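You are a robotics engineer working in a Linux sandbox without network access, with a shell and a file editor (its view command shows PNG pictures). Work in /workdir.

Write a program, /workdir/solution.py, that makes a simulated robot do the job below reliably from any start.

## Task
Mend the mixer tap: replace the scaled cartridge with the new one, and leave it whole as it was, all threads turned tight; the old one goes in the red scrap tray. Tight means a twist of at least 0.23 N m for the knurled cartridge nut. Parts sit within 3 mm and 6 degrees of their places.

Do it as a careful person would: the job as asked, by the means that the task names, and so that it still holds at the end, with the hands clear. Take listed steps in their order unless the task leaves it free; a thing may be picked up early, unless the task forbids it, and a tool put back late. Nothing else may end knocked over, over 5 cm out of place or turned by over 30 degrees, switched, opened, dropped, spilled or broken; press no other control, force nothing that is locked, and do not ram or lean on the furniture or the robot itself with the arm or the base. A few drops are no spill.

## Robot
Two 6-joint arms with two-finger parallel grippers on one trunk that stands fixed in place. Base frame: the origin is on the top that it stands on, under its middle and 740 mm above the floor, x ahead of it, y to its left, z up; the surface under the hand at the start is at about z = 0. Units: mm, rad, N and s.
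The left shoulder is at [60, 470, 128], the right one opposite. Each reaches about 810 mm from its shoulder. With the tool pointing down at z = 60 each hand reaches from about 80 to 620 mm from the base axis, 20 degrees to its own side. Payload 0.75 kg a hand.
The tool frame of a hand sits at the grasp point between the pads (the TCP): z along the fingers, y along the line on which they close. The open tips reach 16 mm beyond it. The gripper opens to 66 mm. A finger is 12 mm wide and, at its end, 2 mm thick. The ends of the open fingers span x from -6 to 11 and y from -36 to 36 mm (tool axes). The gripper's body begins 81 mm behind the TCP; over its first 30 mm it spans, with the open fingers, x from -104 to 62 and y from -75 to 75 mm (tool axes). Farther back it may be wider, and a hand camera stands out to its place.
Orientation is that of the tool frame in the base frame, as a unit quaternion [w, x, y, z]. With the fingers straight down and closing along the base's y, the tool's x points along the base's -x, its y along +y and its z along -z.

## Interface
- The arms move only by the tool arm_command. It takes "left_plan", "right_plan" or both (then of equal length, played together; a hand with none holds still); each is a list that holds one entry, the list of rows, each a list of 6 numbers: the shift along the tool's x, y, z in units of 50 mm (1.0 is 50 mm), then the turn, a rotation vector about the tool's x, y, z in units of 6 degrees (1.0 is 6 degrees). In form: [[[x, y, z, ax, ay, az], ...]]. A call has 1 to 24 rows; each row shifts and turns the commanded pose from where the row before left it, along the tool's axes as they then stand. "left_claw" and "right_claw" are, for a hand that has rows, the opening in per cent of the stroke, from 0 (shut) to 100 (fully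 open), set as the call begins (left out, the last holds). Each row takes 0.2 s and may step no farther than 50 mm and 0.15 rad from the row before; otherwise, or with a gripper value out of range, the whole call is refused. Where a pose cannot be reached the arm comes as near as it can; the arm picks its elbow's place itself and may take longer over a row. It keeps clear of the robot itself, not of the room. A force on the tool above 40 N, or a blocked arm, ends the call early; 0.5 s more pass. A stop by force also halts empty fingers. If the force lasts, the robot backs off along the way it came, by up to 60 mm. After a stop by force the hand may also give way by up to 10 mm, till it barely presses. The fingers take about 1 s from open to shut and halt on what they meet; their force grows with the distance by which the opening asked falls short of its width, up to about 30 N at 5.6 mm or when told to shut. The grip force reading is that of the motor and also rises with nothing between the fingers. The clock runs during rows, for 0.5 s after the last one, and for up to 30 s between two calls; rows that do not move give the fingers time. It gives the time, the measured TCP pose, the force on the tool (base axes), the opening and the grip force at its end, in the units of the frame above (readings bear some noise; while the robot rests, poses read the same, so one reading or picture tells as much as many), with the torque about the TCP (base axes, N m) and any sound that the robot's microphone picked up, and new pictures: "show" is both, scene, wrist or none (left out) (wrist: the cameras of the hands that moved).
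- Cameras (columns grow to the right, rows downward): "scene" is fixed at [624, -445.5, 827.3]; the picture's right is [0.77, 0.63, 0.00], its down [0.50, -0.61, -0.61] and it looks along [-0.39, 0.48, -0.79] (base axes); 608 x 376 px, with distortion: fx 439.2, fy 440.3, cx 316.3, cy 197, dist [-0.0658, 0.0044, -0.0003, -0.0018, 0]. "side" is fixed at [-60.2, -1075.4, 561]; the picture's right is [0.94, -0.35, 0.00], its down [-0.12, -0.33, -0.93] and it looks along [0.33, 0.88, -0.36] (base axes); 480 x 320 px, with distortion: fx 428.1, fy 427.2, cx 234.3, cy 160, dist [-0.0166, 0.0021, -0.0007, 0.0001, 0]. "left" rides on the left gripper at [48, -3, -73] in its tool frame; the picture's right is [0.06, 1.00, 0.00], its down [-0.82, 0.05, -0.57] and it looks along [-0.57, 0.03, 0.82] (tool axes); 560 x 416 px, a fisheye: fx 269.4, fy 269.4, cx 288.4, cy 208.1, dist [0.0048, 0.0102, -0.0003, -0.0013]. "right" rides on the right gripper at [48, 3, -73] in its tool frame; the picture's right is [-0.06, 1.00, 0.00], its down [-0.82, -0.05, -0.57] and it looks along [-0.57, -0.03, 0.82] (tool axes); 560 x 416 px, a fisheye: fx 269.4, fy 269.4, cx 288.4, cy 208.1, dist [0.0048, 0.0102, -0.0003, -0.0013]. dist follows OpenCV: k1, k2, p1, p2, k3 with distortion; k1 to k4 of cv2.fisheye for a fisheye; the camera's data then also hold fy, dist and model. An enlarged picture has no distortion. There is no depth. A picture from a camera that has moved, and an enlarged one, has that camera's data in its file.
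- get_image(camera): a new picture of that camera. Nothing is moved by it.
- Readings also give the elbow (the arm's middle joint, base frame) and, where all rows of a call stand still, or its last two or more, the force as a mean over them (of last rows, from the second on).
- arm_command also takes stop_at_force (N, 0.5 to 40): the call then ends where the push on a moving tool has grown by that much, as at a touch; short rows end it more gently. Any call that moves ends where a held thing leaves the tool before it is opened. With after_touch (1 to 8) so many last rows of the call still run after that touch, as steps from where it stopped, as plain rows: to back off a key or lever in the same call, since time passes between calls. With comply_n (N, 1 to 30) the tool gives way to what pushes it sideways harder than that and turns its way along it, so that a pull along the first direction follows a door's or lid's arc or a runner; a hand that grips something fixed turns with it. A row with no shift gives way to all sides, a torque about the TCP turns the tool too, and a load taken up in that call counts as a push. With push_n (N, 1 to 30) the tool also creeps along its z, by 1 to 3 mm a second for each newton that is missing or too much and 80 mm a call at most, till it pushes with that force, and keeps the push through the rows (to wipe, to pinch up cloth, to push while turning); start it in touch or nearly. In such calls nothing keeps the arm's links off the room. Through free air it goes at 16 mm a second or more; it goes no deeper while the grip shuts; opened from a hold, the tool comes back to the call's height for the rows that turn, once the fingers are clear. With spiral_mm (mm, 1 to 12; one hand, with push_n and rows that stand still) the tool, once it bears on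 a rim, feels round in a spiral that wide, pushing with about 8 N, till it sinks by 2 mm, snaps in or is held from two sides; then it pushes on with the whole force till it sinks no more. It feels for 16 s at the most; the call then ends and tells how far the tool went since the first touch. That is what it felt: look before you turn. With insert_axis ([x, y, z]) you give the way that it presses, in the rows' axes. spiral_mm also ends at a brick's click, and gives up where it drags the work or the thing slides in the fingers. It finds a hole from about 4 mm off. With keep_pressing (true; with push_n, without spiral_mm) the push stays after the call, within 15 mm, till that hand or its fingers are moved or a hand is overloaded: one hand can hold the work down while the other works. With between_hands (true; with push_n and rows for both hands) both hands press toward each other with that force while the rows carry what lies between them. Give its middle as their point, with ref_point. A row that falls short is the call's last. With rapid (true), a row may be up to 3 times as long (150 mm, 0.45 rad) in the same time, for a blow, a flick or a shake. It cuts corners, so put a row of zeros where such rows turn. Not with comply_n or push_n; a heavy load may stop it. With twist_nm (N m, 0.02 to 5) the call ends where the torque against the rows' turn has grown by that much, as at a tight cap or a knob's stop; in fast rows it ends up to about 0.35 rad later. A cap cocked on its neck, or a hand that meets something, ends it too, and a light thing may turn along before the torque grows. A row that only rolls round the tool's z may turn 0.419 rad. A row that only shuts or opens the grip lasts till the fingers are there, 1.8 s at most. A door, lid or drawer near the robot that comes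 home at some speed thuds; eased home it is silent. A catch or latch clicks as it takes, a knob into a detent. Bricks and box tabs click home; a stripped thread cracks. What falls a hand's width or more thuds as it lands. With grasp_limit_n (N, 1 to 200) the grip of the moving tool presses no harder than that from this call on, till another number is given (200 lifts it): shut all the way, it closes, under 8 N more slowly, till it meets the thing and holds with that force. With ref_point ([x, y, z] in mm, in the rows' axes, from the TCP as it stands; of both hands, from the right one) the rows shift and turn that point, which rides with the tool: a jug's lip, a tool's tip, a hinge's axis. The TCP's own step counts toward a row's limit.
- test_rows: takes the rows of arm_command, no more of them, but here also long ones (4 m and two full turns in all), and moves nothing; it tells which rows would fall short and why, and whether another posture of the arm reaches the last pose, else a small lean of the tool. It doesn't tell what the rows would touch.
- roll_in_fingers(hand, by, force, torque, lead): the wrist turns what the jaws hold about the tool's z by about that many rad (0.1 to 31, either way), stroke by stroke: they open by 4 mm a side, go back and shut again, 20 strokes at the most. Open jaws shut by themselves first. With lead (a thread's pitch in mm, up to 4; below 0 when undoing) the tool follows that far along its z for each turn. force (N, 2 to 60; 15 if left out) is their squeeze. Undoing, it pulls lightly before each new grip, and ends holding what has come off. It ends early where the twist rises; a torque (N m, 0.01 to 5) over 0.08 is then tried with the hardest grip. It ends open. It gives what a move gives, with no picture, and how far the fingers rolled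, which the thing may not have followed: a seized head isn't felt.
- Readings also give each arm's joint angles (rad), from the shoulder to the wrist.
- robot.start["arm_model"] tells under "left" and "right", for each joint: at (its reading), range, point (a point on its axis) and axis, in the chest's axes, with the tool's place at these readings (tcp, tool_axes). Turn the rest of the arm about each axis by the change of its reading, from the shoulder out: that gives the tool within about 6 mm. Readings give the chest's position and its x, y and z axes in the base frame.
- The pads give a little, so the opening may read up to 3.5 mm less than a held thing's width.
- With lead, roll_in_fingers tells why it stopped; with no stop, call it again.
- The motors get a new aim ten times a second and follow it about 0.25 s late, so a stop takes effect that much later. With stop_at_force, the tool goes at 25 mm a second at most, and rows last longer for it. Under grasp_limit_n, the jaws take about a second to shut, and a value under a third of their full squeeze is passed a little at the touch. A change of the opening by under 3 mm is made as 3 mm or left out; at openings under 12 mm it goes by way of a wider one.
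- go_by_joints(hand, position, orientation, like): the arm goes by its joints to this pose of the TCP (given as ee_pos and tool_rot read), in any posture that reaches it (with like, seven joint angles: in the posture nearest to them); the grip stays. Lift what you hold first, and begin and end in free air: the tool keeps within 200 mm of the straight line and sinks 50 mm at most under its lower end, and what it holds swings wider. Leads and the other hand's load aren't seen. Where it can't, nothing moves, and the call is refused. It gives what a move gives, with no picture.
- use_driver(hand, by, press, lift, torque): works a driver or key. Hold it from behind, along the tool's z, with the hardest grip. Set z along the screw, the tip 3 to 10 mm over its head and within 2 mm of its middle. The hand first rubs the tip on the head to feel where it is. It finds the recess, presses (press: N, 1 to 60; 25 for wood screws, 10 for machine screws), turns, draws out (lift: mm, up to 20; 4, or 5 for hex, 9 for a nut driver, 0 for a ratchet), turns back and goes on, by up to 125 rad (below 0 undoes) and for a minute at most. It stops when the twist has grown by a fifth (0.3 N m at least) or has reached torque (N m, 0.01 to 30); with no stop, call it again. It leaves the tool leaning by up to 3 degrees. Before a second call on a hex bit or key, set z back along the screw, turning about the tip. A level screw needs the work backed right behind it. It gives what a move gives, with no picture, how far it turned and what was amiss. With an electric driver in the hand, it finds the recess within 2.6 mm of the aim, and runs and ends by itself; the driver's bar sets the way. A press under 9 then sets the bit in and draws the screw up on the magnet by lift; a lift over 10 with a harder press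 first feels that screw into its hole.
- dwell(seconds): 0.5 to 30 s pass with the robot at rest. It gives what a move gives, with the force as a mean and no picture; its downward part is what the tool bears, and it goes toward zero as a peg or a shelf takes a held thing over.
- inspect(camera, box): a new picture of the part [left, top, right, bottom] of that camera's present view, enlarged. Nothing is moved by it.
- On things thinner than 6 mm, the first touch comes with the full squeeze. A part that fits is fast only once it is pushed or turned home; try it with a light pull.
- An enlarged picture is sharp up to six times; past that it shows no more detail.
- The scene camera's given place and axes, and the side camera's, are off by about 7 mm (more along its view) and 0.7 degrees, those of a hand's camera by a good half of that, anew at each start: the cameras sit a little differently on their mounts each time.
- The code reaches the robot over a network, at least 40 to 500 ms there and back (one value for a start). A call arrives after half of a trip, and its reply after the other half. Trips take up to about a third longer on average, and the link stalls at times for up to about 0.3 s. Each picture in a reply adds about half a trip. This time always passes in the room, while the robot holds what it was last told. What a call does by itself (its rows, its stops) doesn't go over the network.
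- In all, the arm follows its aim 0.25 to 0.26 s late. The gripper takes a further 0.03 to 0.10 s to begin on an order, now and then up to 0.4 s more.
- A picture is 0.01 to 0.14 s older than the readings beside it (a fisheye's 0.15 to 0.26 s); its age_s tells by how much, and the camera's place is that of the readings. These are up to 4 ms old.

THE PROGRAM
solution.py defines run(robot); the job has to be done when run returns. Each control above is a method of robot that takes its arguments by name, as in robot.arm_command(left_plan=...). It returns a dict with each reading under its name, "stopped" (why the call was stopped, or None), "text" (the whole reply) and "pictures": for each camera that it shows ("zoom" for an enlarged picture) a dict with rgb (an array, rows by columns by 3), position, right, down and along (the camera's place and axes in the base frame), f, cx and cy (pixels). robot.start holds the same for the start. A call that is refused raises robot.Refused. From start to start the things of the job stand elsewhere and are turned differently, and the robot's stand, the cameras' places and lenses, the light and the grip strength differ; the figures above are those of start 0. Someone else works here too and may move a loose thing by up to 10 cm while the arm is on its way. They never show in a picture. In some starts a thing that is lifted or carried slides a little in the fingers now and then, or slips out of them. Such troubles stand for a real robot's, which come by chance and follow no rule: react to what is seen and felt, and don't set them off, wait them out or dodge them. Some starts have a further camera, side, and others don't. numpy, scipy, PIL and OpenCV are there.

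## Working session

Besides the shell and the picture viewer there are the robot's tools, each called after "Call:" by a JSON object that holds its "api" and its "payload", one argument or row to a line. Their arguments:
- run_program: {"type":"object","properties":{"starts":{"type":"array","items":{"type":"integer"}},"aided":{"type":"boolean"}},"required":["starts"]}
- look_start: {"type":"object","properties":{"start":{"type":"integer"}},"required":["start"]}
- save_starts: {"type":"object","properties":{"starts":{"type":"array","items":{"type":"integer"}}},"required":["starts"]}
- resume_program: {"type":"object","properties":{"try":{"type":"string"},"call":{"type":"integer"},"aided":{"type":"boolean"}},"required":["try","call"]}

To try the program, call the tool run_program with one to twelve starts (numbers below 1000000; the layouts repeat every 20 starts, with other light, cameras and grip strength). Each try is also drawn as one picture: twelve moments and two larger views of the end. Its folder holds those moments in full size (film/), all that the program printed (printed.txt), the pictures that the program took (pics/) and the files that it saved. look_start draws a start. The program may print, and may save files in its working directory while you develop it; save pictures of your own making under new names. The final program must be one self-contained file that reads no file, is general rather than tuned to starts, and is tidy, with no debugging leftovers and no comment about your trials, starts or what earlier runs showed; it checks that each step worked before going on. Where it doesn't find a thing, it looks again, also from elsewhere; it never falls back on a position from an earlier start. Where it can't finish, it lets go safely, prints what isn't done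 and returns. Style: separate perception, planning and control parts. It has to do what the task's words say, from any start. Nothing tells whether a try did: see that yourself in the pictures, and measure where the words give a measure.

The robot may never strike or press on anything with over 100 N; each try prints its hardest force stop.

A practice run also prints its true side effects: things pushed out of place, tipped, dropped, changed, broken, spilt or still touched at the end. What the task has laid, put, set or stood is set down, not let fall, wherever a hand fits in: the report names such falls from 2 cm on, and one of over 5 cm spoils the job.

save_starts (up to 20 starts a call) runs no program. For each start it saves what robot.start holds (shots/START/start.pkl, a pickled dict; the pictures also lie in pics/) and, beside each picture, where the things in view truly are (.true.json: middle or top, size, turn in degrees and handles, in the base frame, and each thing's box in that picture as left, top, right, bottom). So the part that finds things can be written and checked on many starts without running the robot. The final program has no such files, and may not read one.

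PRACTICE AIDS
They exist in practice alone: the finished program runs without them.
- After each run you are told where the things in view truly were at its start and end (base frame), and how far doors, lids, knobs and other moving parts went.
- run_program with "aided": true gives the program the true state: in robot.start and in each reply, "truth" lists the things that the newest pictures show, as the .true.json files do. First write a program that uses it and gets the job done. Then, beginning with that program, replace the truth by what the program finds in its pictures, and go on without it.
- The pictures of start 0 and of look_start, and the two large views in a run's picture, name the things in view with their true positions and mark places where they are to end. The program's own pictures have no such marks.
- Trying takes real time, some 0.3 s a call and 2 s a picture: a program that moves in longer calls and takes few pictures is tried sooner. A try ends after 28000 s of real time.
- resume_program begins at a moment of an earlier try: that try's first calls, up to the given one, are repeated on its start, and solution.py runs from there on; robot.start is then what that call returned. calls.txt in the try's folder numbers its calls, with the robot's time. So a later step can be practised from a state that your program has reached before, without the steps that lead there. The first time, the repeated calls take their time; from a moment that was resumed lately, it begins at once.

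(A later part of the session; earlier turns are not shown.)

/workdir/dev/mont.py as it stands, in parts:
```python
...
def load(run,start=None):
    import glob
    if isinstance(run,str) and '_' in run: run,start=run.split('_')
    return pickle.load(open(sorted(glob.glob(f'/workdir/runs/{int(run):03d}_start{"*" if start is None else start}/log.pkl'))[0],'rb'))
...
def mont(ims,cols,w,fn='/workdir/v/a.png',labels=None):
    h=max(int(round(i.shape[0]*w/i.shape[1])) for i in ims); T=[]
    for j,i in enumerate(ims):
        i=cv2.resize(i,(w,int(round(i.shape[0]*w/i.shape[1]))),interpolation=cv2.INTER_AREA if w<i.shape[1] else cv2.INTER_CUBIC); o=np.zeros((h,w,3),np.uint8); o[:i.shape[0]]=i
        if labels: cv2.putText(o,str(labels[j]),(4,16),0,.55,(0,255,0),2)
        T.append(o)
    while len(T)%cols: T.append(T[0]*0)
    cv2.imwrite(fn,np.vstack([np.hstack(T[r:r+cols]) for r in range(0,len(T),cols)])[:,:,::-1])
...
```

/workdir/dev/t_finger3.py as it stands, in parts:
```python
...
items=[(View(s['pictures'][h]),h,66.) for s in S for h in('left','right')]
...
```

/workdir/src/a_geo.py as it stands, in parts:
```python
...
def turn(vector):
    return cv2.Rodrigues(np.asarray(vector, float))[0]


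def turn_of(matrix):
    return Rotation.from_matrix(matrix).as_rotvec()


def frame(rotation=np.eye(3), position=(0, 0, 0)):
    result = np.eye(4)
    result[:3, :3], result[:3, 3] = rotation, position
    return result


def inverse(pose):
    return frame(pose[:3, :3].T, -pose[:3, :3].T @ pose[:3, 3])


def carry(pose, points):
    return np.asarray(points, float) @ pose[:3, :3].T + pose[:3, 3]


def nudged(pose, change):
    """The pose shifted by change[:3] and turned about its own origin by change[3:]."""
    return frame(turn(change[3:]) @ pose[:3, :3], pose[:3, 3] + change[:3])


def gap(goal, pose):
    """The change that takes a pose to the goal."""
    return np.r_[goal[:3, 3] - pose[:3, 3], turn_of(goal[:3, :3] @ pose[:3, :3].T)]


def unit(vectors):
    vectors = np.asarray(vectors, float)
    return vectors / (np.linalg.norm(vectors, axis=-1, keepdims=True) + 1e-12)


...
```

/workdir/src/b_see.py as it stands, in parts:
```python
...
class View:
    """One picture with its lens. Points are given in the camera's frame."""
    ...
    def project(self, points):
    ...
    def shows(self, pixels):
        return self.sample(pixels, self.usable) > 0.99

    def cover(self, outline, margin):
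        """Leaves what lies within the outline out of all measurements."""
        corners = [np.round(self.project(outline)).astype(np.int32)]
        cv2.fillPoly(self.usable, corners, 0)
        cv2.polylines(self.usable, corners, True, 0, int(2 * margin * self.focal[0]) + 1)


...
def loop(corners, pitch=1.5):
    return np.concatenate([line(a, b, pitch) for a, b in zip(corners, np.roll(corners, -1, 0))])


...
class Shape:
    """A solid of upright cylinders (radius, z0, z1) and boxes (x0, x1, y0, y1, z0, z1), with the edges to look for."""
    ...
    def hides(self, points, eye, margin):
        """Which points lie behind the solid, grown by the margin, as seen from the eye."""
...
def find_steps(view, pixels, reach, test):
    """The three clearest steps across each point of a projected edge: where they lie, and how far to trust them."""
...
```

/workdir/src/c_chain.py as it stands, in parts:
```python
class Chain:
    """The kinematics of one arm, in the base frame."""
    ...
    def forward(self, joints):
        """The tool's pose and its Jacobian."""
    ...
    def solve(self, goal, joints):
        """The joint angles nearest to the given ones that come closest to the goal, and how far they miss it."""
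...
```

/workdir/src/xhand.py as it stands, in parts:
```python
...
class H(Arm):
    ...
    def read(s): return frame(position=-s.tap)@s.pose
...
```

View /workdir/v/a.png

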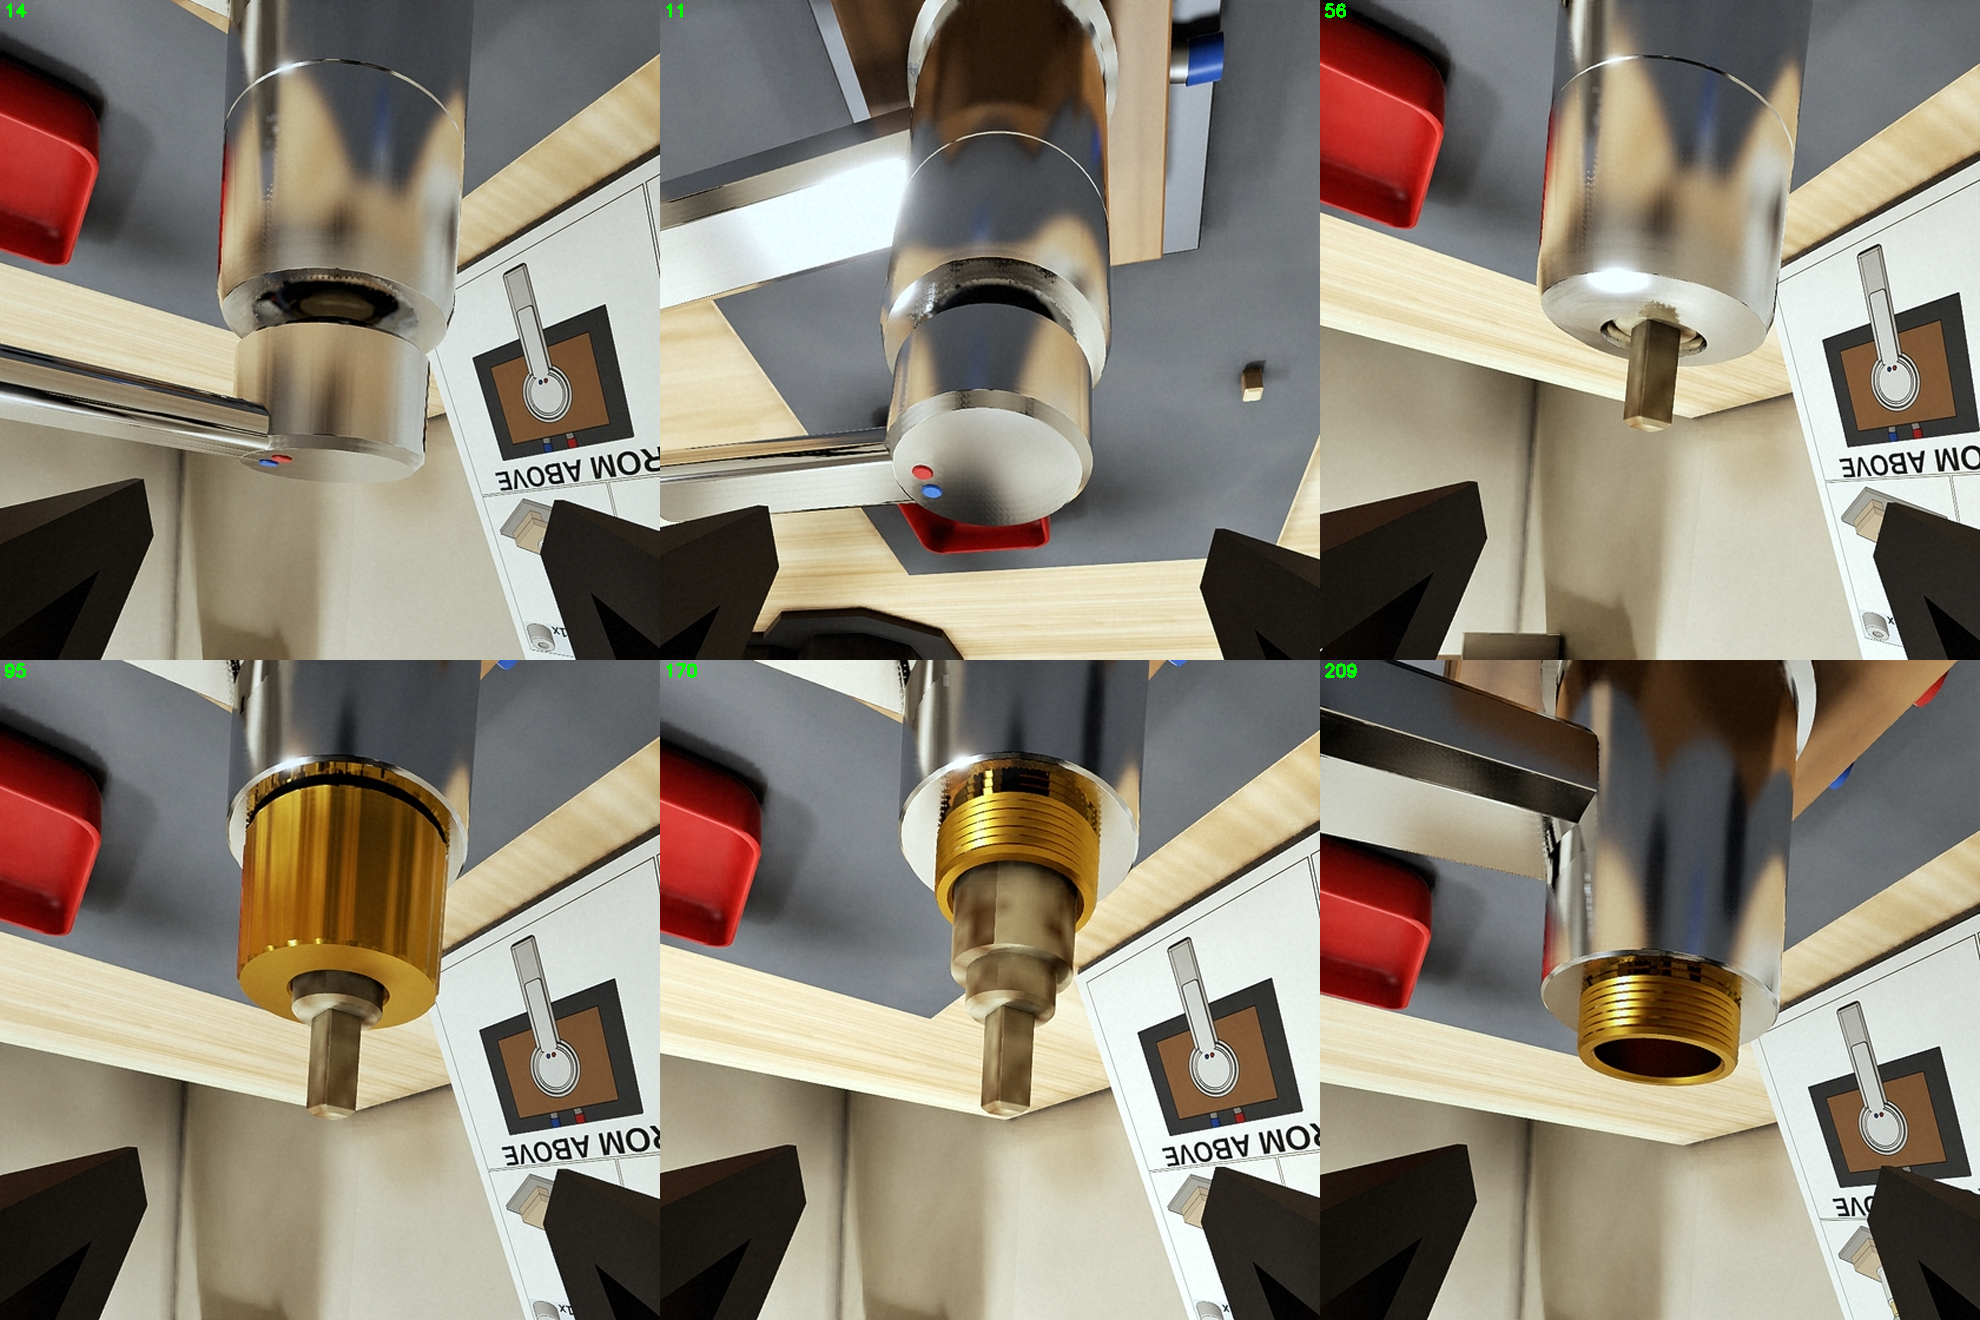

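```bash
cd /workdir/src; cat > cal.py <<'EOF'
from t_dim import *
D0=dict(bx0=(-147.5,2),bx1=(127.5,2),by=(327.5,2),kx=(40,1),ky=(56,1),px=(55,1),py=(75,1),pz=(15,.3),kz=(46,.3),
 fr=(26,2),fz=(49,2),br=(23,1),bz=(106.3,1),cr=(15.2,1),ci=(13,1),cz=(117,.3),
 car=(12,1),cnr=(9,1),cnz=(137.5,1),csz=(130,1),
 nr=(19.5,1),ni=(10,1),nz=(134,.5),nw=(19.8,1),
 vr=(23,1),vz=(137.5,1.5),vi=(10.8,1),viz=(141,.5),vw=(23.1,1),
 lr=(19.2,1),lz=(165,1),li=(17.5,1),liz=(167,.5),lb=(145,1),lw=(19.2,1),dx=(-12,2),dy=(3,1),dr=(2,1),hy=(6,2),hz=(166,2),hx=(-77,2),
 tx=(3,2),ty=(2,2),ta=(3,2),lx=(0,.5),ly=(0,.5),vx=(0,.5),vy=(0,.5),cx=(0,.7),cy=(0,.7))
names=list(D0); d0=np.array([D0[n][0] for n in names],float); ds=np.array([D0[n][1] for n in names],float)
def rg(r,z,n=70,c=(0,0)):
    a=np.linspace(0,2*np.pi,n,endpoint=False)[:,None]-[0,.002]; return np.stack([c[0]+r*np.cos(a),c[1]+r*np.sin(a),np.full_like(a,z)],-1)
def ln(a,b,n): a,b=np.array(a,float),np.array(b,float); p=a+(np.arange(n)[:,None]+.5)/n*(b-a); return np.stack([p,p+.05*unit(b-a)],1)
def rc(x0,x1,y0,y1,z,n): c=[(x0,y0,z),(x0,y1,z),(x1,y1,z),(x1,y0,z)]; return np.concatenate([ln(c[i],c[(i+1)%4],n) for i in range(4)])
def fl(r,z0,z1,eye,n=12,c=(0,0)):
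    eye=eye-[c[0],c[1],0]; b,s=np.arctan2(eye[1],eye[0]),np.arccos(min(1,r/np.hypot(eye[0],eye[1]))); R,L=([c[0]+r*np.cos(a),c[1]+r*np.sin(a)] for a in(b+s,b-s)); return np.concatenate([ln(R+[z1],R+[z0],n),ln(L+[z0],L+[z1],n)])
def red_in(i,o): f=lambda c:c[...,0]-c[...,1]; return f(i)-f(o)
def model(d,stage,eye):
    p=type('P',(),dict(zip(names,d))); T=frame(turn([0,0,np.radians(p.ta)]),[p.tx,p.ty,0]) if stage>2 else np.eye(4); eye=carry(inverse(T),eye)
    E={'block':(rc(-p.kx,p.kx,-p.ky,p.ky,p.kz,36),warm_inside),'plate':(rc(-p.px,p.px,-p.py,p.py,p.pz,30),any_step),'flange':(rg(p.fr,p.fz),any_step),'body':(fl(p.br,60,105,eye,20),any_step)}
    cy=[(25.5,46,49),(22.6,46,106.5)]; bx=[(-39.3,39.3,-55.3,55.3,15,45.5),(-114,0,-15,15,62,100)]
    if stage>=2: E['btop']=(rg(p.br,p.bz),any_step)
    if stage>=3: E['col']=(rg(p.cr,p.cz),any_step); E['bore']=(rg(p.ci,p.cz),any_step); cy+=[(15,107,116.4)]
    if stage==3: c=(p.cx,p.cy); E['cart']=(fl(p.car,119,129,eye,c=c),any_step); E['neck']=(fl(p.cnr,132,137,eye,6,c),any_step); E['ntop']=(rg(p.cnr,p.cnz,40,c),any_step); E['sh']=(rg(p.car,p.csz,50,c),any_step); cy+=[(11.5,101,129.5),(8.5,101,137)]
    if stage in(1,2,3): bx+=[(-4.5,4.5,-4.5,4.5,130,160)]
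    if stage==2: E['nut']=(rg(p.nr,p.nz),any_step); E['nhole']=(rg(p.ni,p.nz,40),any_step); E['nwall']=(fl(p.nw,110,132,eye),any_step); cy+=[(19,108,133.3),(9.2,130,139)]
    if stage<2: c=(p.vx,p.vy); E['cov']=(rg(p.vr,p.vz,70,c),any_step); E['cwall']=(fl(p.vw,109,135,eye,c=c),any_step); cy+=[(22.4,107,136.5)]
    if stage==1: E['chole']=(rg(p.vi,p.viz,40,c),any_step)
    if stage==0:
        c=(p.lx,p.ly); E['lev']=(rg(p.lr,p.lz,70,c),any_step); E['levi']=(rg(p.li,p.liz,70,c),any_step); E['levb']=(rg(p.lr,p.lb,70,c),any_step); E['lwall']=(fl(p.lw,147,163,eye,c=c),any_step)
        E['red']=(rg(p.dr,p.liz+.3,16,(p.dx+p.lx,p.dy+p.ly)),red_in); E['blue']=(rg(p.dr,p.liz+.3,16,(p.dx+p.lx,-p.dy+p.ly)),blue_inside)
        E['handle']=(rc(p.hx,-22,-p.hy,p.hy,p.hz,20)[np.r_[0:40,60:80]],any_step)
        cy+=[(18.6,145.5,164)]; bx+=[(-76,-19.5,-7,7,158,163.5)]
    S=Shape(cy,bx); E={k:(carry(T,e),t) for k,(e,t) in E.items()}; E['board']=(rc(p.bx0,p.bx1,-p.by,p.by,9,70),wood_outside)
    return E,lambda P:S.hides(carry(inverse(T),P),eye,0)
FINGER=np.array([[8.35, -0.06, 16.35], [-2.63, -0.09, 16.32], [-26.18, 6.65, -50.23], [7.75, 2.42, 14.79], [17.6, 24.64, -34.56]])
def cover_fingers(v,M,o):
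    A,B,C,A2,D=FINGER
    for s in(1,-1): v.cover(carry(inverse(M),loop((np.array([A,B,C,[-28,7,-62],[10,60,-70],[28,60,-55],[20,27,-40],D,A2])+[0,o/2,0])*[1,s,1],3)[:,0]),.015)
if __name__=='__main__':
  L=load('021_16'); V=[]
  for i,(n,k,r) in enumerate(L):
    if n.startswith('get_image:s') and i not in(52,58,211):
        h,T,M=r['est']; P=[r['pictures']['left'],L[i+1][2]['pictures']['zoom']]; vs=[View(p) for p in P]
        for v in vs: cover_fingers(v,M,66)
        V.append(dict(i=i,st=int(n[-1]),cam=T@M,views=vs,pics=P,M=M))
  d=d0.copy(); nd=len(d)
  for it,reach in enumerate([.04,.03,.02,.015,.012,.008,.008,.006,.005,.005,.004,.004]):
    free=np.ones(nd,bool) if it>2 else np.array([n in('tx','ty','ta') for n in names]); blocks=[]
    for j,w in enumerate(V):
        E,hid=model(d,w['st'],w['cam'][:3,3]); G=[]
        for vi,v in enumerate(w['views']):
            for k,(e,t) in E.items():
                if vi==0 and k not in('board','block'): continue
                if it<2 and k not in('board','block','body','cwall','nwall','lwall','bore','nut'): continue
                px=v.project(carry(inverse(w['cam']),e)); m=v.shows(px[:,0])&~hid(e[:,0])
                if m.any(): G.append((k,v,m,*find_steps(v,px[m],max(2.5,reach*v.focal[0]),t)))
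        def pred(dd,x):
            cam=nudged(w['cam'],x); E,_=model(dd,w['st'],cam[:3,3]); return np.concatenate([(v.project(carry(inverse(cam),E[k][0][m,0]))*a).sum(1) for k,v,m,a,_,_ in G])
        b=pred(d,np.zeros(6)); J=np.zeros((len(b),nd+6))
        for q in np.where(free)[0]: J[:,q]=(pred(d+np.eye(nd)[q]*.01,np.zeros(6))-b)/.01
        for q in range(6): s=.01 if q<3 else 1e-4; J[:,nd+q]=(pred(d,np.eye(6)[q]*s)-b)/s
        blocks.append((G,b,J,np.concatenate([g[4] for g in G]),np.concatenate([g[5] for g in G]),np.concatenate([np.full(len(g[3]),g[1].focal[0]) for g in G])))
    x=np.zeros(nd+6*len(V))
    for sh in np.geomspace(1/2,1/6,5):
        pr=np.r_[ds,np.tile([5,5,5,.04,.04,.04],len(V))]; A=np.diag(1/pr**2); g=-(x+np.r_[d-d0,np.zeros(6*len(V))])/pr**2; st={}
        for j,(G,b,J,pl,tr_,f) in enumerate(blocks):
            ix=np.r_[:nd,nd+6*j:nd+6*j+6]; wd=np.maximum(sh*reach*f,np.maximum(.5,.0012*f)); ms=(pl-(b+J@x[ix])[:,None])/wd[:,None]; W=tr_/(1+ms**2)**2; c=W.argmax(1); r=np.arange(len(c)); m,W=ms[r,c],W[r,c]; S=J/wd[:,None]
            A[np.ix_(ix,ix)]+=S.T@(S*W[:,None]); g[ix]+=S.T@(W*m); ok=(abs(m)<2)&(W>0); o=0; V[j]['ok']=ok.mean()
            for gg in G: n=len(gg[3]); st.setdefault(gg[0],[]).append(ok[o:o+n]); o+=n
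        x+=np.linalg.solve(A,g)
    d+=x[:nd]
    for j,w in enumerate(V): w['cam']=nudged(w['cam'],x[nd+6*j:nd+6*j+6])
  sd=np.sqrt(np.diag(np.linalg.inv(A)))
  print(' '.join('%s=%.2f(%.2f)'%z for z in zip(names,d,sd))); print({k:round(np.concatenate(v).mean(),2) for k,v in st.items()})
  ims=[]
  for w in V:
    h,T,M=L[w['i']][2]['est']; print(w['i'],w['st'],round(w['ok'],2),gap(w['cam']@inverse(M),T)*[1,1,1,57,57,57])
    v=w['views'][1]; im=w['pics'][1]['rgb'].copy(); E,hid=model(d,w['st'],w['cam'][:3,3])
    for k,(e,t) in E.items():
        uv=v.project(carry(inverse(w['cam']),e[:,0]))
        for u in uv[v.shows(uv)&~hid(e[:,0])]: cv2.circle(im,tuple(np.round(u*8).astype(int).tolist()),9,(0,255,0),-1,cv2.LINE_AA,3)
    ims.append(im)
  import pickle; pickle.dump((dict(zip(names,d)),{w['i']:w['cam'] for w in V},ims),open('../v/cal.pkl','wb'))
EOF
time python3 cal.py
```

```text
bx0=-146.63(0.22) bx1=126.46(0.19) by=325.79(0.48) kx=40.09(0.07) ky=56.08(0.10) px=54.51(0.09) py=74.56(0.13) pz=17.79(0.15) kz=44.40(0.12) fr=27.03(0.05) fz=48.49(0.14) br=23.99(0.04) bz=106.97(0.14) cr=15.88(0.03) ci=13.02(0.03) cz=116.47(0.15) car=12.48(0.03) cnr=9.29(0.02) cnz=138.48(0.18) csz=131.45(0.17) nr=19.92(0.04) ni=10.53(0.03) nz=134.73(0.17) nw=20.48(0.04) vr=22.81(0.05) vz=138.83(0.19) vi=10.35(0.04) viz=140.15(0.20) vw=23.94(0.05) lr=19.99(0.04) lz=165.59(0.22) li=17.97(0.04) liz=167.61(0.22) lb=146.52(0.20) lw=19.92(0.04) dx=-12.04(0.03) dy=3.00(0.02) dr=2.00(0.01) hy=6.47(0.02) hz=167.35(0.22) hx=-77.00(2.00) tx=2.63(0.07) ty=2.18(0.16) ta=2.55(0.02) lx=-0.08(0.04) ly=-0.09(0.02) vx=-0.04(0.04) vy=-0.03(0.02) cx=-0.06(0.02) cy=-0.02(0.03)
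{'block': np.float64(0.97), 'board': np.float64(0.94), 'plate': np.float64(0.81), 'flange': np.float64(0.93), 'body': np.float64(0.89), 'cov': np.float64(0.79), 'cwall': np.float64(0.94), 'lev': np.float64(0.7), 'levi': np.float64(0.81), 'levb': np.float64(0.71), 'lwall': np.float64(0.87), 'red': np.float64(0.83), 'blue': np.float64(0.85), 'handle': np.float64(0.72), 'chole': np.float64(0.74), 'btop': np.float64(0.91), 'nut': np.float64(0.95), 'nhole': np.float64(0.9), 'nwall': np.float64(0.87), 'col': np.float64(0.47), 'bore': np.float64(0.75), 'cart': np.float64(0.95), 'neck': np.float64(0.88), 'ntop': np.float64(0.89), 'sh': np.float64(0.91)}
4 0 0.91 [-0.19 -0.72 -1.74  0.08 -0.05 -0.01]
7 0 0.95 [ 0.23  0.18 -1.53  0.08  0.04 -0.07]
10 0 0.92 [ 0.12 -0.55 -1.4   0.06  0.18  0.02]
13 0 0.52 [1.12 0.26 1.91 0.38 0.22 0.15]
16 0 0.8 [-0.79 -0.59 -0.87  0.08 -0.08  0.08]
19 0 0.85 [-1.61 -0.97 -0.93  0.03 -0.02 -0.09]
46 1 0.93 [ 0.34 -0.62 -1.6   0.03  0.11 -0.01]
49 1 0.95 [ 0.94 -0.38 -1.91  0.09  0.24 -0.05]
55 1 0.7 [ 1.68  1.17 -0.58 -0.02  0.29  0.02]
85 2 0.91 [ 0.15 -0.44 -1.43 -0.01  0.06 -0.04]
88 2 0.94 [-0.48  0.33 -1.59  0.04 -0.06 -0.03]
91 2 0.96 [ 0.16 -0.4  -1.44  0.09  0.13 -0.07]
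94 2 0.93 [ 1.05  0.22 -1.34 -0.05  0.15 -0.03]
97 2 0.88 [-1.62 -0.03 -0.53  0.11 -0.16  0.1 ]
100 2 0.92 [-0.89  0.15 -2.   -0.05 -0.17 -0.18]
160 3 0.91 [-0.28  0.8  -2.05  0.07 -0.09  0.03]
163 3 0.91 [ 1.38  2.52 -2.09  0.09  0.34 -0.04]
166 3 0.88 [-0.77 -0.33 -1.4   0.06 -0.02 -0.02]
169 3 0.8 [ 1.16  0.95 -1.59 -0.11  0.13 -0.05]
172 3 0.81 [-1.42  2.41 -0.47 -0.11 -0.12 -0.11]
199 4 0.9 [ 0.01  1.18 -1.59 -0.07  0.03 -0.03]
202 4 0.92 [ 1.58  2.7  -1.98  0.09  0.41 -0.08]
205 4 0.86 [ 2.63  2.44 -1.67  0.16  0.65 -0.1 ]
208 4 0.75 [ 3.24  2.45 -1.42 -0.17  0.47 -0.19]
real	0m15.013s
user	0m16.183s
sys	0m0.348s
```

```bash
cd /workdir/src; python3 - <<'EOF'
s=open('cal.py').read()
s=s.replace("kx=(40,1),ky=(56,1)","kx=(40,.05),ky=(56,.05),zb=(9,2)").replace("pz=(15,.3),kz=(46,.3)","pz=(17,1),kz=(45,1)").replace("fr=(26,2),fz=(49,2),br=(23,1),bz=(106.3,1),cr=(15.2,1),ci=(13,1),cz=(117,.3)","fr=(27,.03),fz=(49,1),br=(24,.03),bz=(106.7,1),cr=(16,1),ci=(13,1),cz=(117,1)")
s=s.replace("car=(12,1),cnr=(9,1),cnz=(137.5,1),csz=(130,1)","car=(12.5,1),cnr=(9.3,1),cnz=(138,1),csz=(131,1)").replace("nr=(19.5,1),ni=(10,1),nz=(134,.5),nw=(19.8,1)","nr=(20,1),ni=(10.5,1),nz=(134,.05),nw=(20.5,1)")
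s=s.replace("vr=(23,1),vz=(137.5,1.5),vi=(10.8,1),viz=(141,.5),vw=(23.1,1)","vr=(23,1),vz=(138,1.5),vi=(10.5,1),viz=(141,1),vw=(24,1)").replace("lr=(19.2,1),lz=(165,1),li=(17.5,1),liz=(167,.5),lb=(145,1),lw=(19.2,1)","lr=(20,.03),lz=(165,1),li=(18,1),liz=(167,.05),lb=(145,1),lw=(20,1)").replace("hy=(6,2),hz=(166,2)","hy=(6.5,2),hz=(167,2)")
s=s.replace("p.by,p.by,9,70","p.by,p.by,p.zb,70").replace("bx0=(-147.5,2),bx1=(127.5,2),by=(327.5,2)","bx0=(-146.5,2),bx1=(126.5,2),by=(326.5,2)").replace("(-39.3,39.3,-55.3,55.3,15,45.5)","(-39.3,39.3,-55.3,55.3,15,44.3)")
open('cal.py','w').write(s)
EOF
python3 cal.py | head -2; python3 -c "
import pickle,sys; sys.path.insert(0,'../dev'); import mont
d,c,ims=pickle.load(open('../v/cal.pkl','rb')); I=[0,5,6,8,9,12,16,20,21]
mont.mont([ims[i] for i in I],3,660,labels=[list(c)[i] for i in I])"
```

```text
bx0=-147.09(0.13) bx1=126.78(0.12) by=326.92(0.28) kx=40.04(0.02) ky=56.00(0.03) zb=7.75(0.19) px=54.20(0.04) py=74.24(0.05) pz=18.26(0.13) kz=44.00(0.09) fr=27.00(0.02) fz=47.79(0.11) br=23.99(0.01) bz=106.27(0.06) cr=15.97(0.01) ci=13.91(0.01) cz=116.86(0.06) car=12.49(0.02) cnr=9.30(0.02) cnz=137.80(0.07) csz=130.76(0.07) nr=19.92(0.02) ni=10.53(0.02) nz=134.02(0.04) nw=20.48(0.02) vr=22.79(0.02) vz=138.28(0.06) vi=10.50(0.04) viz=140.51(0.09) vw=23.97(0.02) lr=19.99(0.02) lz=164.99(0.05) li=17.96(0.02) liz=166.98(0.04) lb=145.90(0.06) lw=19.97(0.02) dx=-12.04(0.02) dy=3.00(0.02) dr=2.00(0.01) hy=6.45(0.02) hz=166.92(0.06) hx=-77.00(2.00) tx=2.60(0.07) ty=2.35(0.15) ta=2.57(0.02) lx=-0.05(0.04) ly=-0.12(0.02) vx=-0.04(0.04) vy=-0.06(0.02) cx=-0.06(0.02) cy=-0.02(0.02)
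{'block': np.float64(0.96), 'board': np.float64(0.94), 'plate': np.float64(0.85), 'flange': np.float64(0.93), 'body': np.float64(0.89), 'cov': np.float64(0.93), 'cwall': np.float64(0.93), 'lev': np.float64(0.74), 'levi': np.float64(0.93), 'levb': np.float64(0.79), 'lwall': np.float64(0.9), 'red': np.float64(0.93), 'blue': np.float64(0.94), 'handle': np.float64(0.74), 'chole': np.float64(0.67), 'btop': np.float64(0.91), 'nut': np.float64(0.95), 'nhole': np.float64(0.91), 'nwall': np.float64(0.87), 'col': np.float64(0.93), 'bore': np.float64(0.9), 'cart': np.float64(0.94), 'neck': np.float64(0.93), 'ntop': np.float64(0.89), 'sh': np.float64(0.92)}
```

View /workdir/v/a.png

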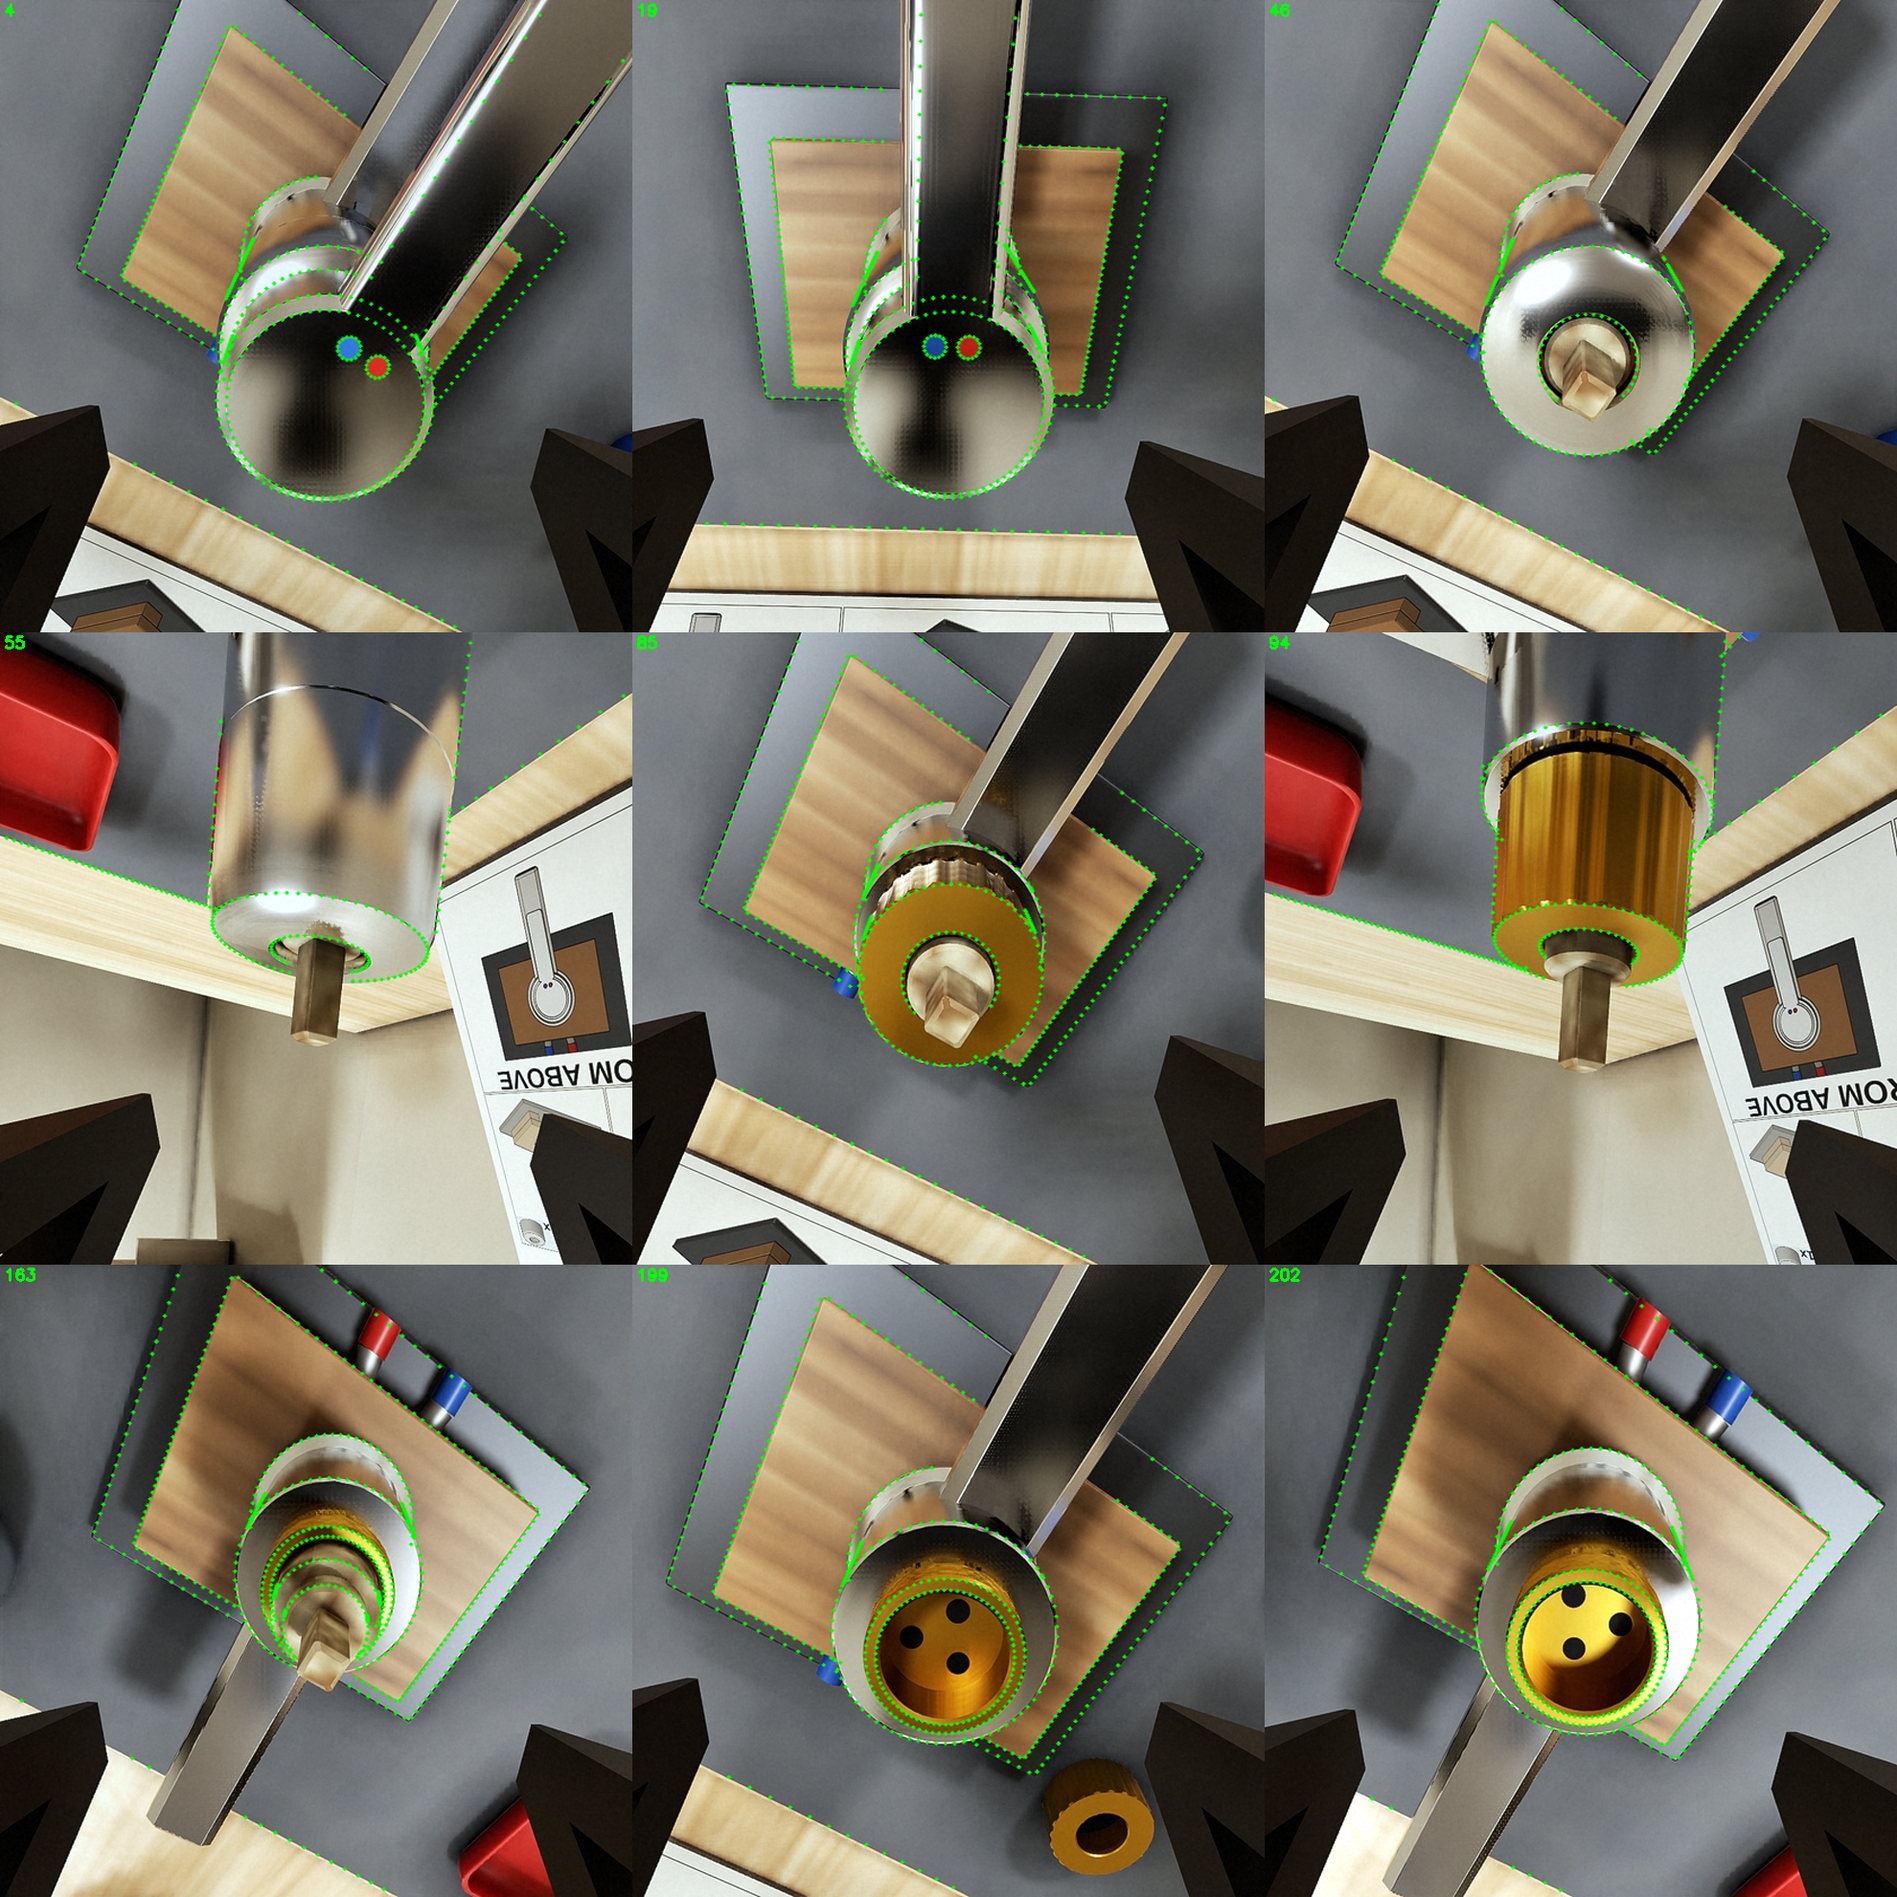

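```bash
cd /workdir/src; cat > cal2.py <<'EOF'
from t_dim import *
import pickle
from scipy.optimize import least_squares
d,C,_=pickle.load(open('../v/cal.pkl','rb')); L=load('021_16')
def read(i):
    j=max(k for k in range(i+1) if 'left_ee_pos' in L[k][2]); r=L[j][2]; w,x,y,z=r['left_tool_rot']; return frame(Rotation.from_quat([x,y,z,w]).as_matrix(),np.array(r['left_ee_pos'])-[320,30,0])
M0=L[4][2]['est'][2]; print('M0',M0[:3,3],turn_of(M0[:3,:3]))
for a,b in[(4,7),(46,49),(85,88),(160,163),(199,202)]:
    def res(x):
        M=nudged(M0,np.r_[x[0],x[1],0,x[2],x[3],0]); E=nudged(np.eye(4),x[4:]); return np.concatenate([gap(C[i],E@read(i)@M)*[1,1,1,300,300,300] for i in(a,b)])
    s=least_squares(res,np.zeros(10)); print(a,b,'dM',s.x[:4]*[1,1,57,57],'res',s.fun, 'TCP err',*[gap(C[i]@inverse(M0),read(i))[:3] for i in(a,b)])
print('nominal from pic',(inverse(read(4))@frame(position=[-320,-30,0])@View(L[4][2]['pictures']['left']).pose)[:3,3], turn_of((inverse(read(4))@View(L[4][2]['pictures']['left']).pose)[:3,:3]))
EOF
python3 cal2.py
```

```text
M0 [ 44.72  -1.36 -70.  ] [-0.49 -0.46  1.47]
4 7 dM [0.66 0.12 0.18 0.05] res [-0.01 -0.01 -0.44 -0.04  0.05 -0.17  0.01  0.01  0.44 -0.04  0.06  0.17] TCP err [-1.51  1.72  2.21] [-0.29  2.71  3.14]
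46 49 dM [ 0.88 -0.18  0.12  0.05] res [-0.01 -0.01 -0.26 -0.02  0.04  0.07  0.01  0.01  0.26  0.03  0.02 -0.07] TCP err [-1.12  1.7   2.44] [0.14 1.67 2.93]
85 88 dM [ 0.71  0.1   0.21 -0.02] res [-0.   -0.   -0.04 -0.01  0.   -0.09  0.    0.    0.04 -0.    0.01  0.09] TCP err [-1.26  1.83  2.87] [-0.2   2.69  2.75]
160 163 dM [ 1.04 -0.06  0.13  0.01] res [-0.02  0.   -0.55 -0.04  0.08  0.13  0.02 -0.    0.55 -0.05  0.08 -0.12] TCP err [-1.65  1.82  1.97] [0.01 3.26 3.04]
199 202 dM [ 0.96  0.19  0.15 -0.05] res [-0.02 -0.01 -0.58 -0.03  0.08  0.56  0.02  0.01  0.58 -0.08  0.07 -0.55] TCP err [-1.59  1.67  1.67] [-0.09  2.49  2.81]
nominal from pic [ 48.76  -2.54 -72.88] [-0.49 -0.46  1.46]
```

```bash
cd /workdir/src; cat > cal3.py <<'EOF'
from t_dim import *
exec(open('c_chain.py').read())
import pickle
from scipy.optimize import least_squares
d,C,_=pickle.load(open('../v/cal.pkl','rb')); L=load('021_16'); ch=Chain(L[0][2],'left')
def read(i):
    j=max(k for k in range(i+1) if 'left_ee_pos' in L[k][2]); r=L[j][2]; w,x,y,z=r['left_tool_rot']; return frame(Rotation.from_quat([x,y,z,w]).as_matrix(),np.array(r['left_ee_pos'])-[320,30,0]),np.array(r['left_joint angles'])[ch.moving]
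M=nudged(L[4][2]['est'][2],np.r_[.85,0,0,np.radians(.16),0,0]); I=[i for i in C if i not in(13,55,208)]
E={i:gap(C[i]@inverse(M),read(i)[0]) for i in I}; J={i:ch.forward(read(i)[1])[1] for i in I}; W=np.r_[1,1,1,200,200,200]
s=least_squares(lambda x:np.r_[np.concatenate([(E[i]-J[i]@x[:6]-np.r_[x[6:9],0,0,0])*W for i in I]),x[:6]*10,x[6:9]*.3],np.zeros(9)); print(s.x*np.r_[[57]*6,1,1,1])
for i in I: print(i,read(i)[1],E[i]*[1,1,1,57,57,57],(E[i]-J[i]@s.x[:6]-np.r_[s.x[6:9],0,0,0])*[1,1,1,57,57,57])
EOF
python3 cal3.py; ls ../dev
```

```text
[-0.53 -0.27  0.2   2.31 -0.08 -1.01  1.78  3.31  1.22]
4 [ 1.06  0.64  0.7  -0.05  1.83  1.58] [-0.87  2.32  2.22 -1.29  1.99 -1.02] [ 0.25  0.06 -0.06 -0.08  0.07  0.  ]
7 [ 1.03  0.58  0.81  0.03  1.74 -1.56] [-0.92  2.12  3.21 -1.2   1.92 -0.95] [ 0.35 -0.02  0.38  0.11  0.09 -0.04]
10 [ 0.83  0.26  1.42  0.5   1.19 -1.11] [ 0.8   1.85  5.82 -1.88  1.22  0.01] [ 0.22  0.2  -0.1  -0.09  0.15  0.07]
16 [ 1.27  0.24  1.47 -0.56  1.14  1.15] [-0.52  4.28 -0.72 -0.28  2.02 -0.04] [ 0.05 -0.61  0.78 -0.02  0.03 -0.  ]
19 [ 1.05  0.64  0.69 -0.04  1.81  1.03] [-1.66  1.88  2.58 -1.4   2.02 -1.14] [-0.54 -0.37  0.25 -0.19  0.13 -0.1 ]
46 [ 1.06  0.65  0.71 -0.05  1.81  1.59] [-0.48  2.29  2.45 -1.33  1.99 -0.93] [ 0.65  0.04  0.17 -0.11  0.06  0.06]
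49 [1.03 0.67 0.68 0.02 1.84 3.06] [-0.39  2.36  2.98 -1.39  1.95 -0.96] [ 0.66  0.18  0.18 -0.06  0.06  0.05]
85 [ 1.05  0.63  0.73 -0.02  1.8   1.55] [-0.61  2.4   2.85 -1.36  1.88 -0.93] [ 0.56  0.18  0.34 -0.11 -0.01  0.05]
88 [ 1.03  0.58  0.82  0.03  1.72 -1.57] [-0.83  2.1   2.81 -1.29  1.95 -0.9 ] [ 0.44 -0.01 -0.01  0.03  0.12 -0.02]
91 [ 0.83  0.25  1.42  0.5   1.18 -1.11] [ 0.74  2.32  5.49 -1.85  1.18 -0.08] [ 0.15  0.64 -0.41 -0.07  0.11 -0.02]
94 [ 1.04 -0.07  2.13  0.06  0.07 -0.06] [ 3.15  5.31  2.28 -0.57  0.89  0.8 ] [-1.43 -0.76  0.07  0.17 -0.05 -0.27]
97 [ 1.28  0.25  1.46 -0.57  1.14  1.16] [-1.35  5.19 -0.92 -0.23  1.93  0.09] [-0.84  0.25  0.63  0.01 -0.06  0.12]
100 [ 1.04  0.58  0.9  -0.01  1.64 -0.  ] [-1.24  2.09  2.65 -1.38  1.97 -0.71] [ 0.08 -0.05  0.1  -0.12  0.08 -0.  ]
160 [ 1.06  0.63  0.72 -0.04  1.81  1.57] [-1.    2.4   1.98 -1.24  1.97 -0.94] [ 0.16  0.16 -0.31 -0.02  0.04  0.05]
163 [ 1.03  0.63  0.73  0.03  1.81 -1.56] [-0.62  2.66  3.1  -1.28  1.93 -0.98] [ 0.53  0.51  0.23  0.06  0.07 -0.01]
166 [ 0.82  0.26  1.44  0.51  1.18 -1.13] [ 0.67  2.2   5.24 -1.91  1.27  0.05] [-0.03  0.57 -0.74 -0.11  0.21  0.06]
169 [ 1.04 -0.07  2.12  0.02  0.1  -0.03] [ 3.86  5.34  1.8  -0.65  1.03  0.81] [-0.53 -0.63 -0.4   0.09  0.08 -0.22]
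172 [ 1.27  0.25  1.46 -0.56  1.14  1.15] [-2.07  4.63 -1.34 -0.39  1.75  0.06] [-1.51 -0.27  0.16 -0.13 -0.25  0.09]
199 [ 1.05  0.6   0.88 -0.04  1.67  1.57] [-0.95  2.25  1.67 -1.33  1.99 -0.65] [ 0.38  0.09 -0.64 -0.08  0.05  0.06]
202 [ 1.02  0.59  0.9   0.04  1.67 -1.57] [-0.72  1.9   2.88 -1.4   2.07 -0.86] [ 0.56 -0.08 -0.05 -0.02  0.19 -0.2 ]
205 [ 0.82  0.28  1.51  0.53  1.09 -1.19] [ 1.23  1.8   5.44 -1.9   1.11  0.1 ] [ 0.02  0.23 -0.46 -0.13  0.08 -0.1 ]
cams4.pkl
core.py
e1.py
e2.py
e3.py
e4.py
e5.py
e6.py
e7.py
kin.py
kinc.py
mk.sh
mont.py
p1.py
t_finger.py
t_finger2.py
t_finger3.py
t_fric.py
t_geo.py
t_geo2.py
xbase.py
xper.py
```

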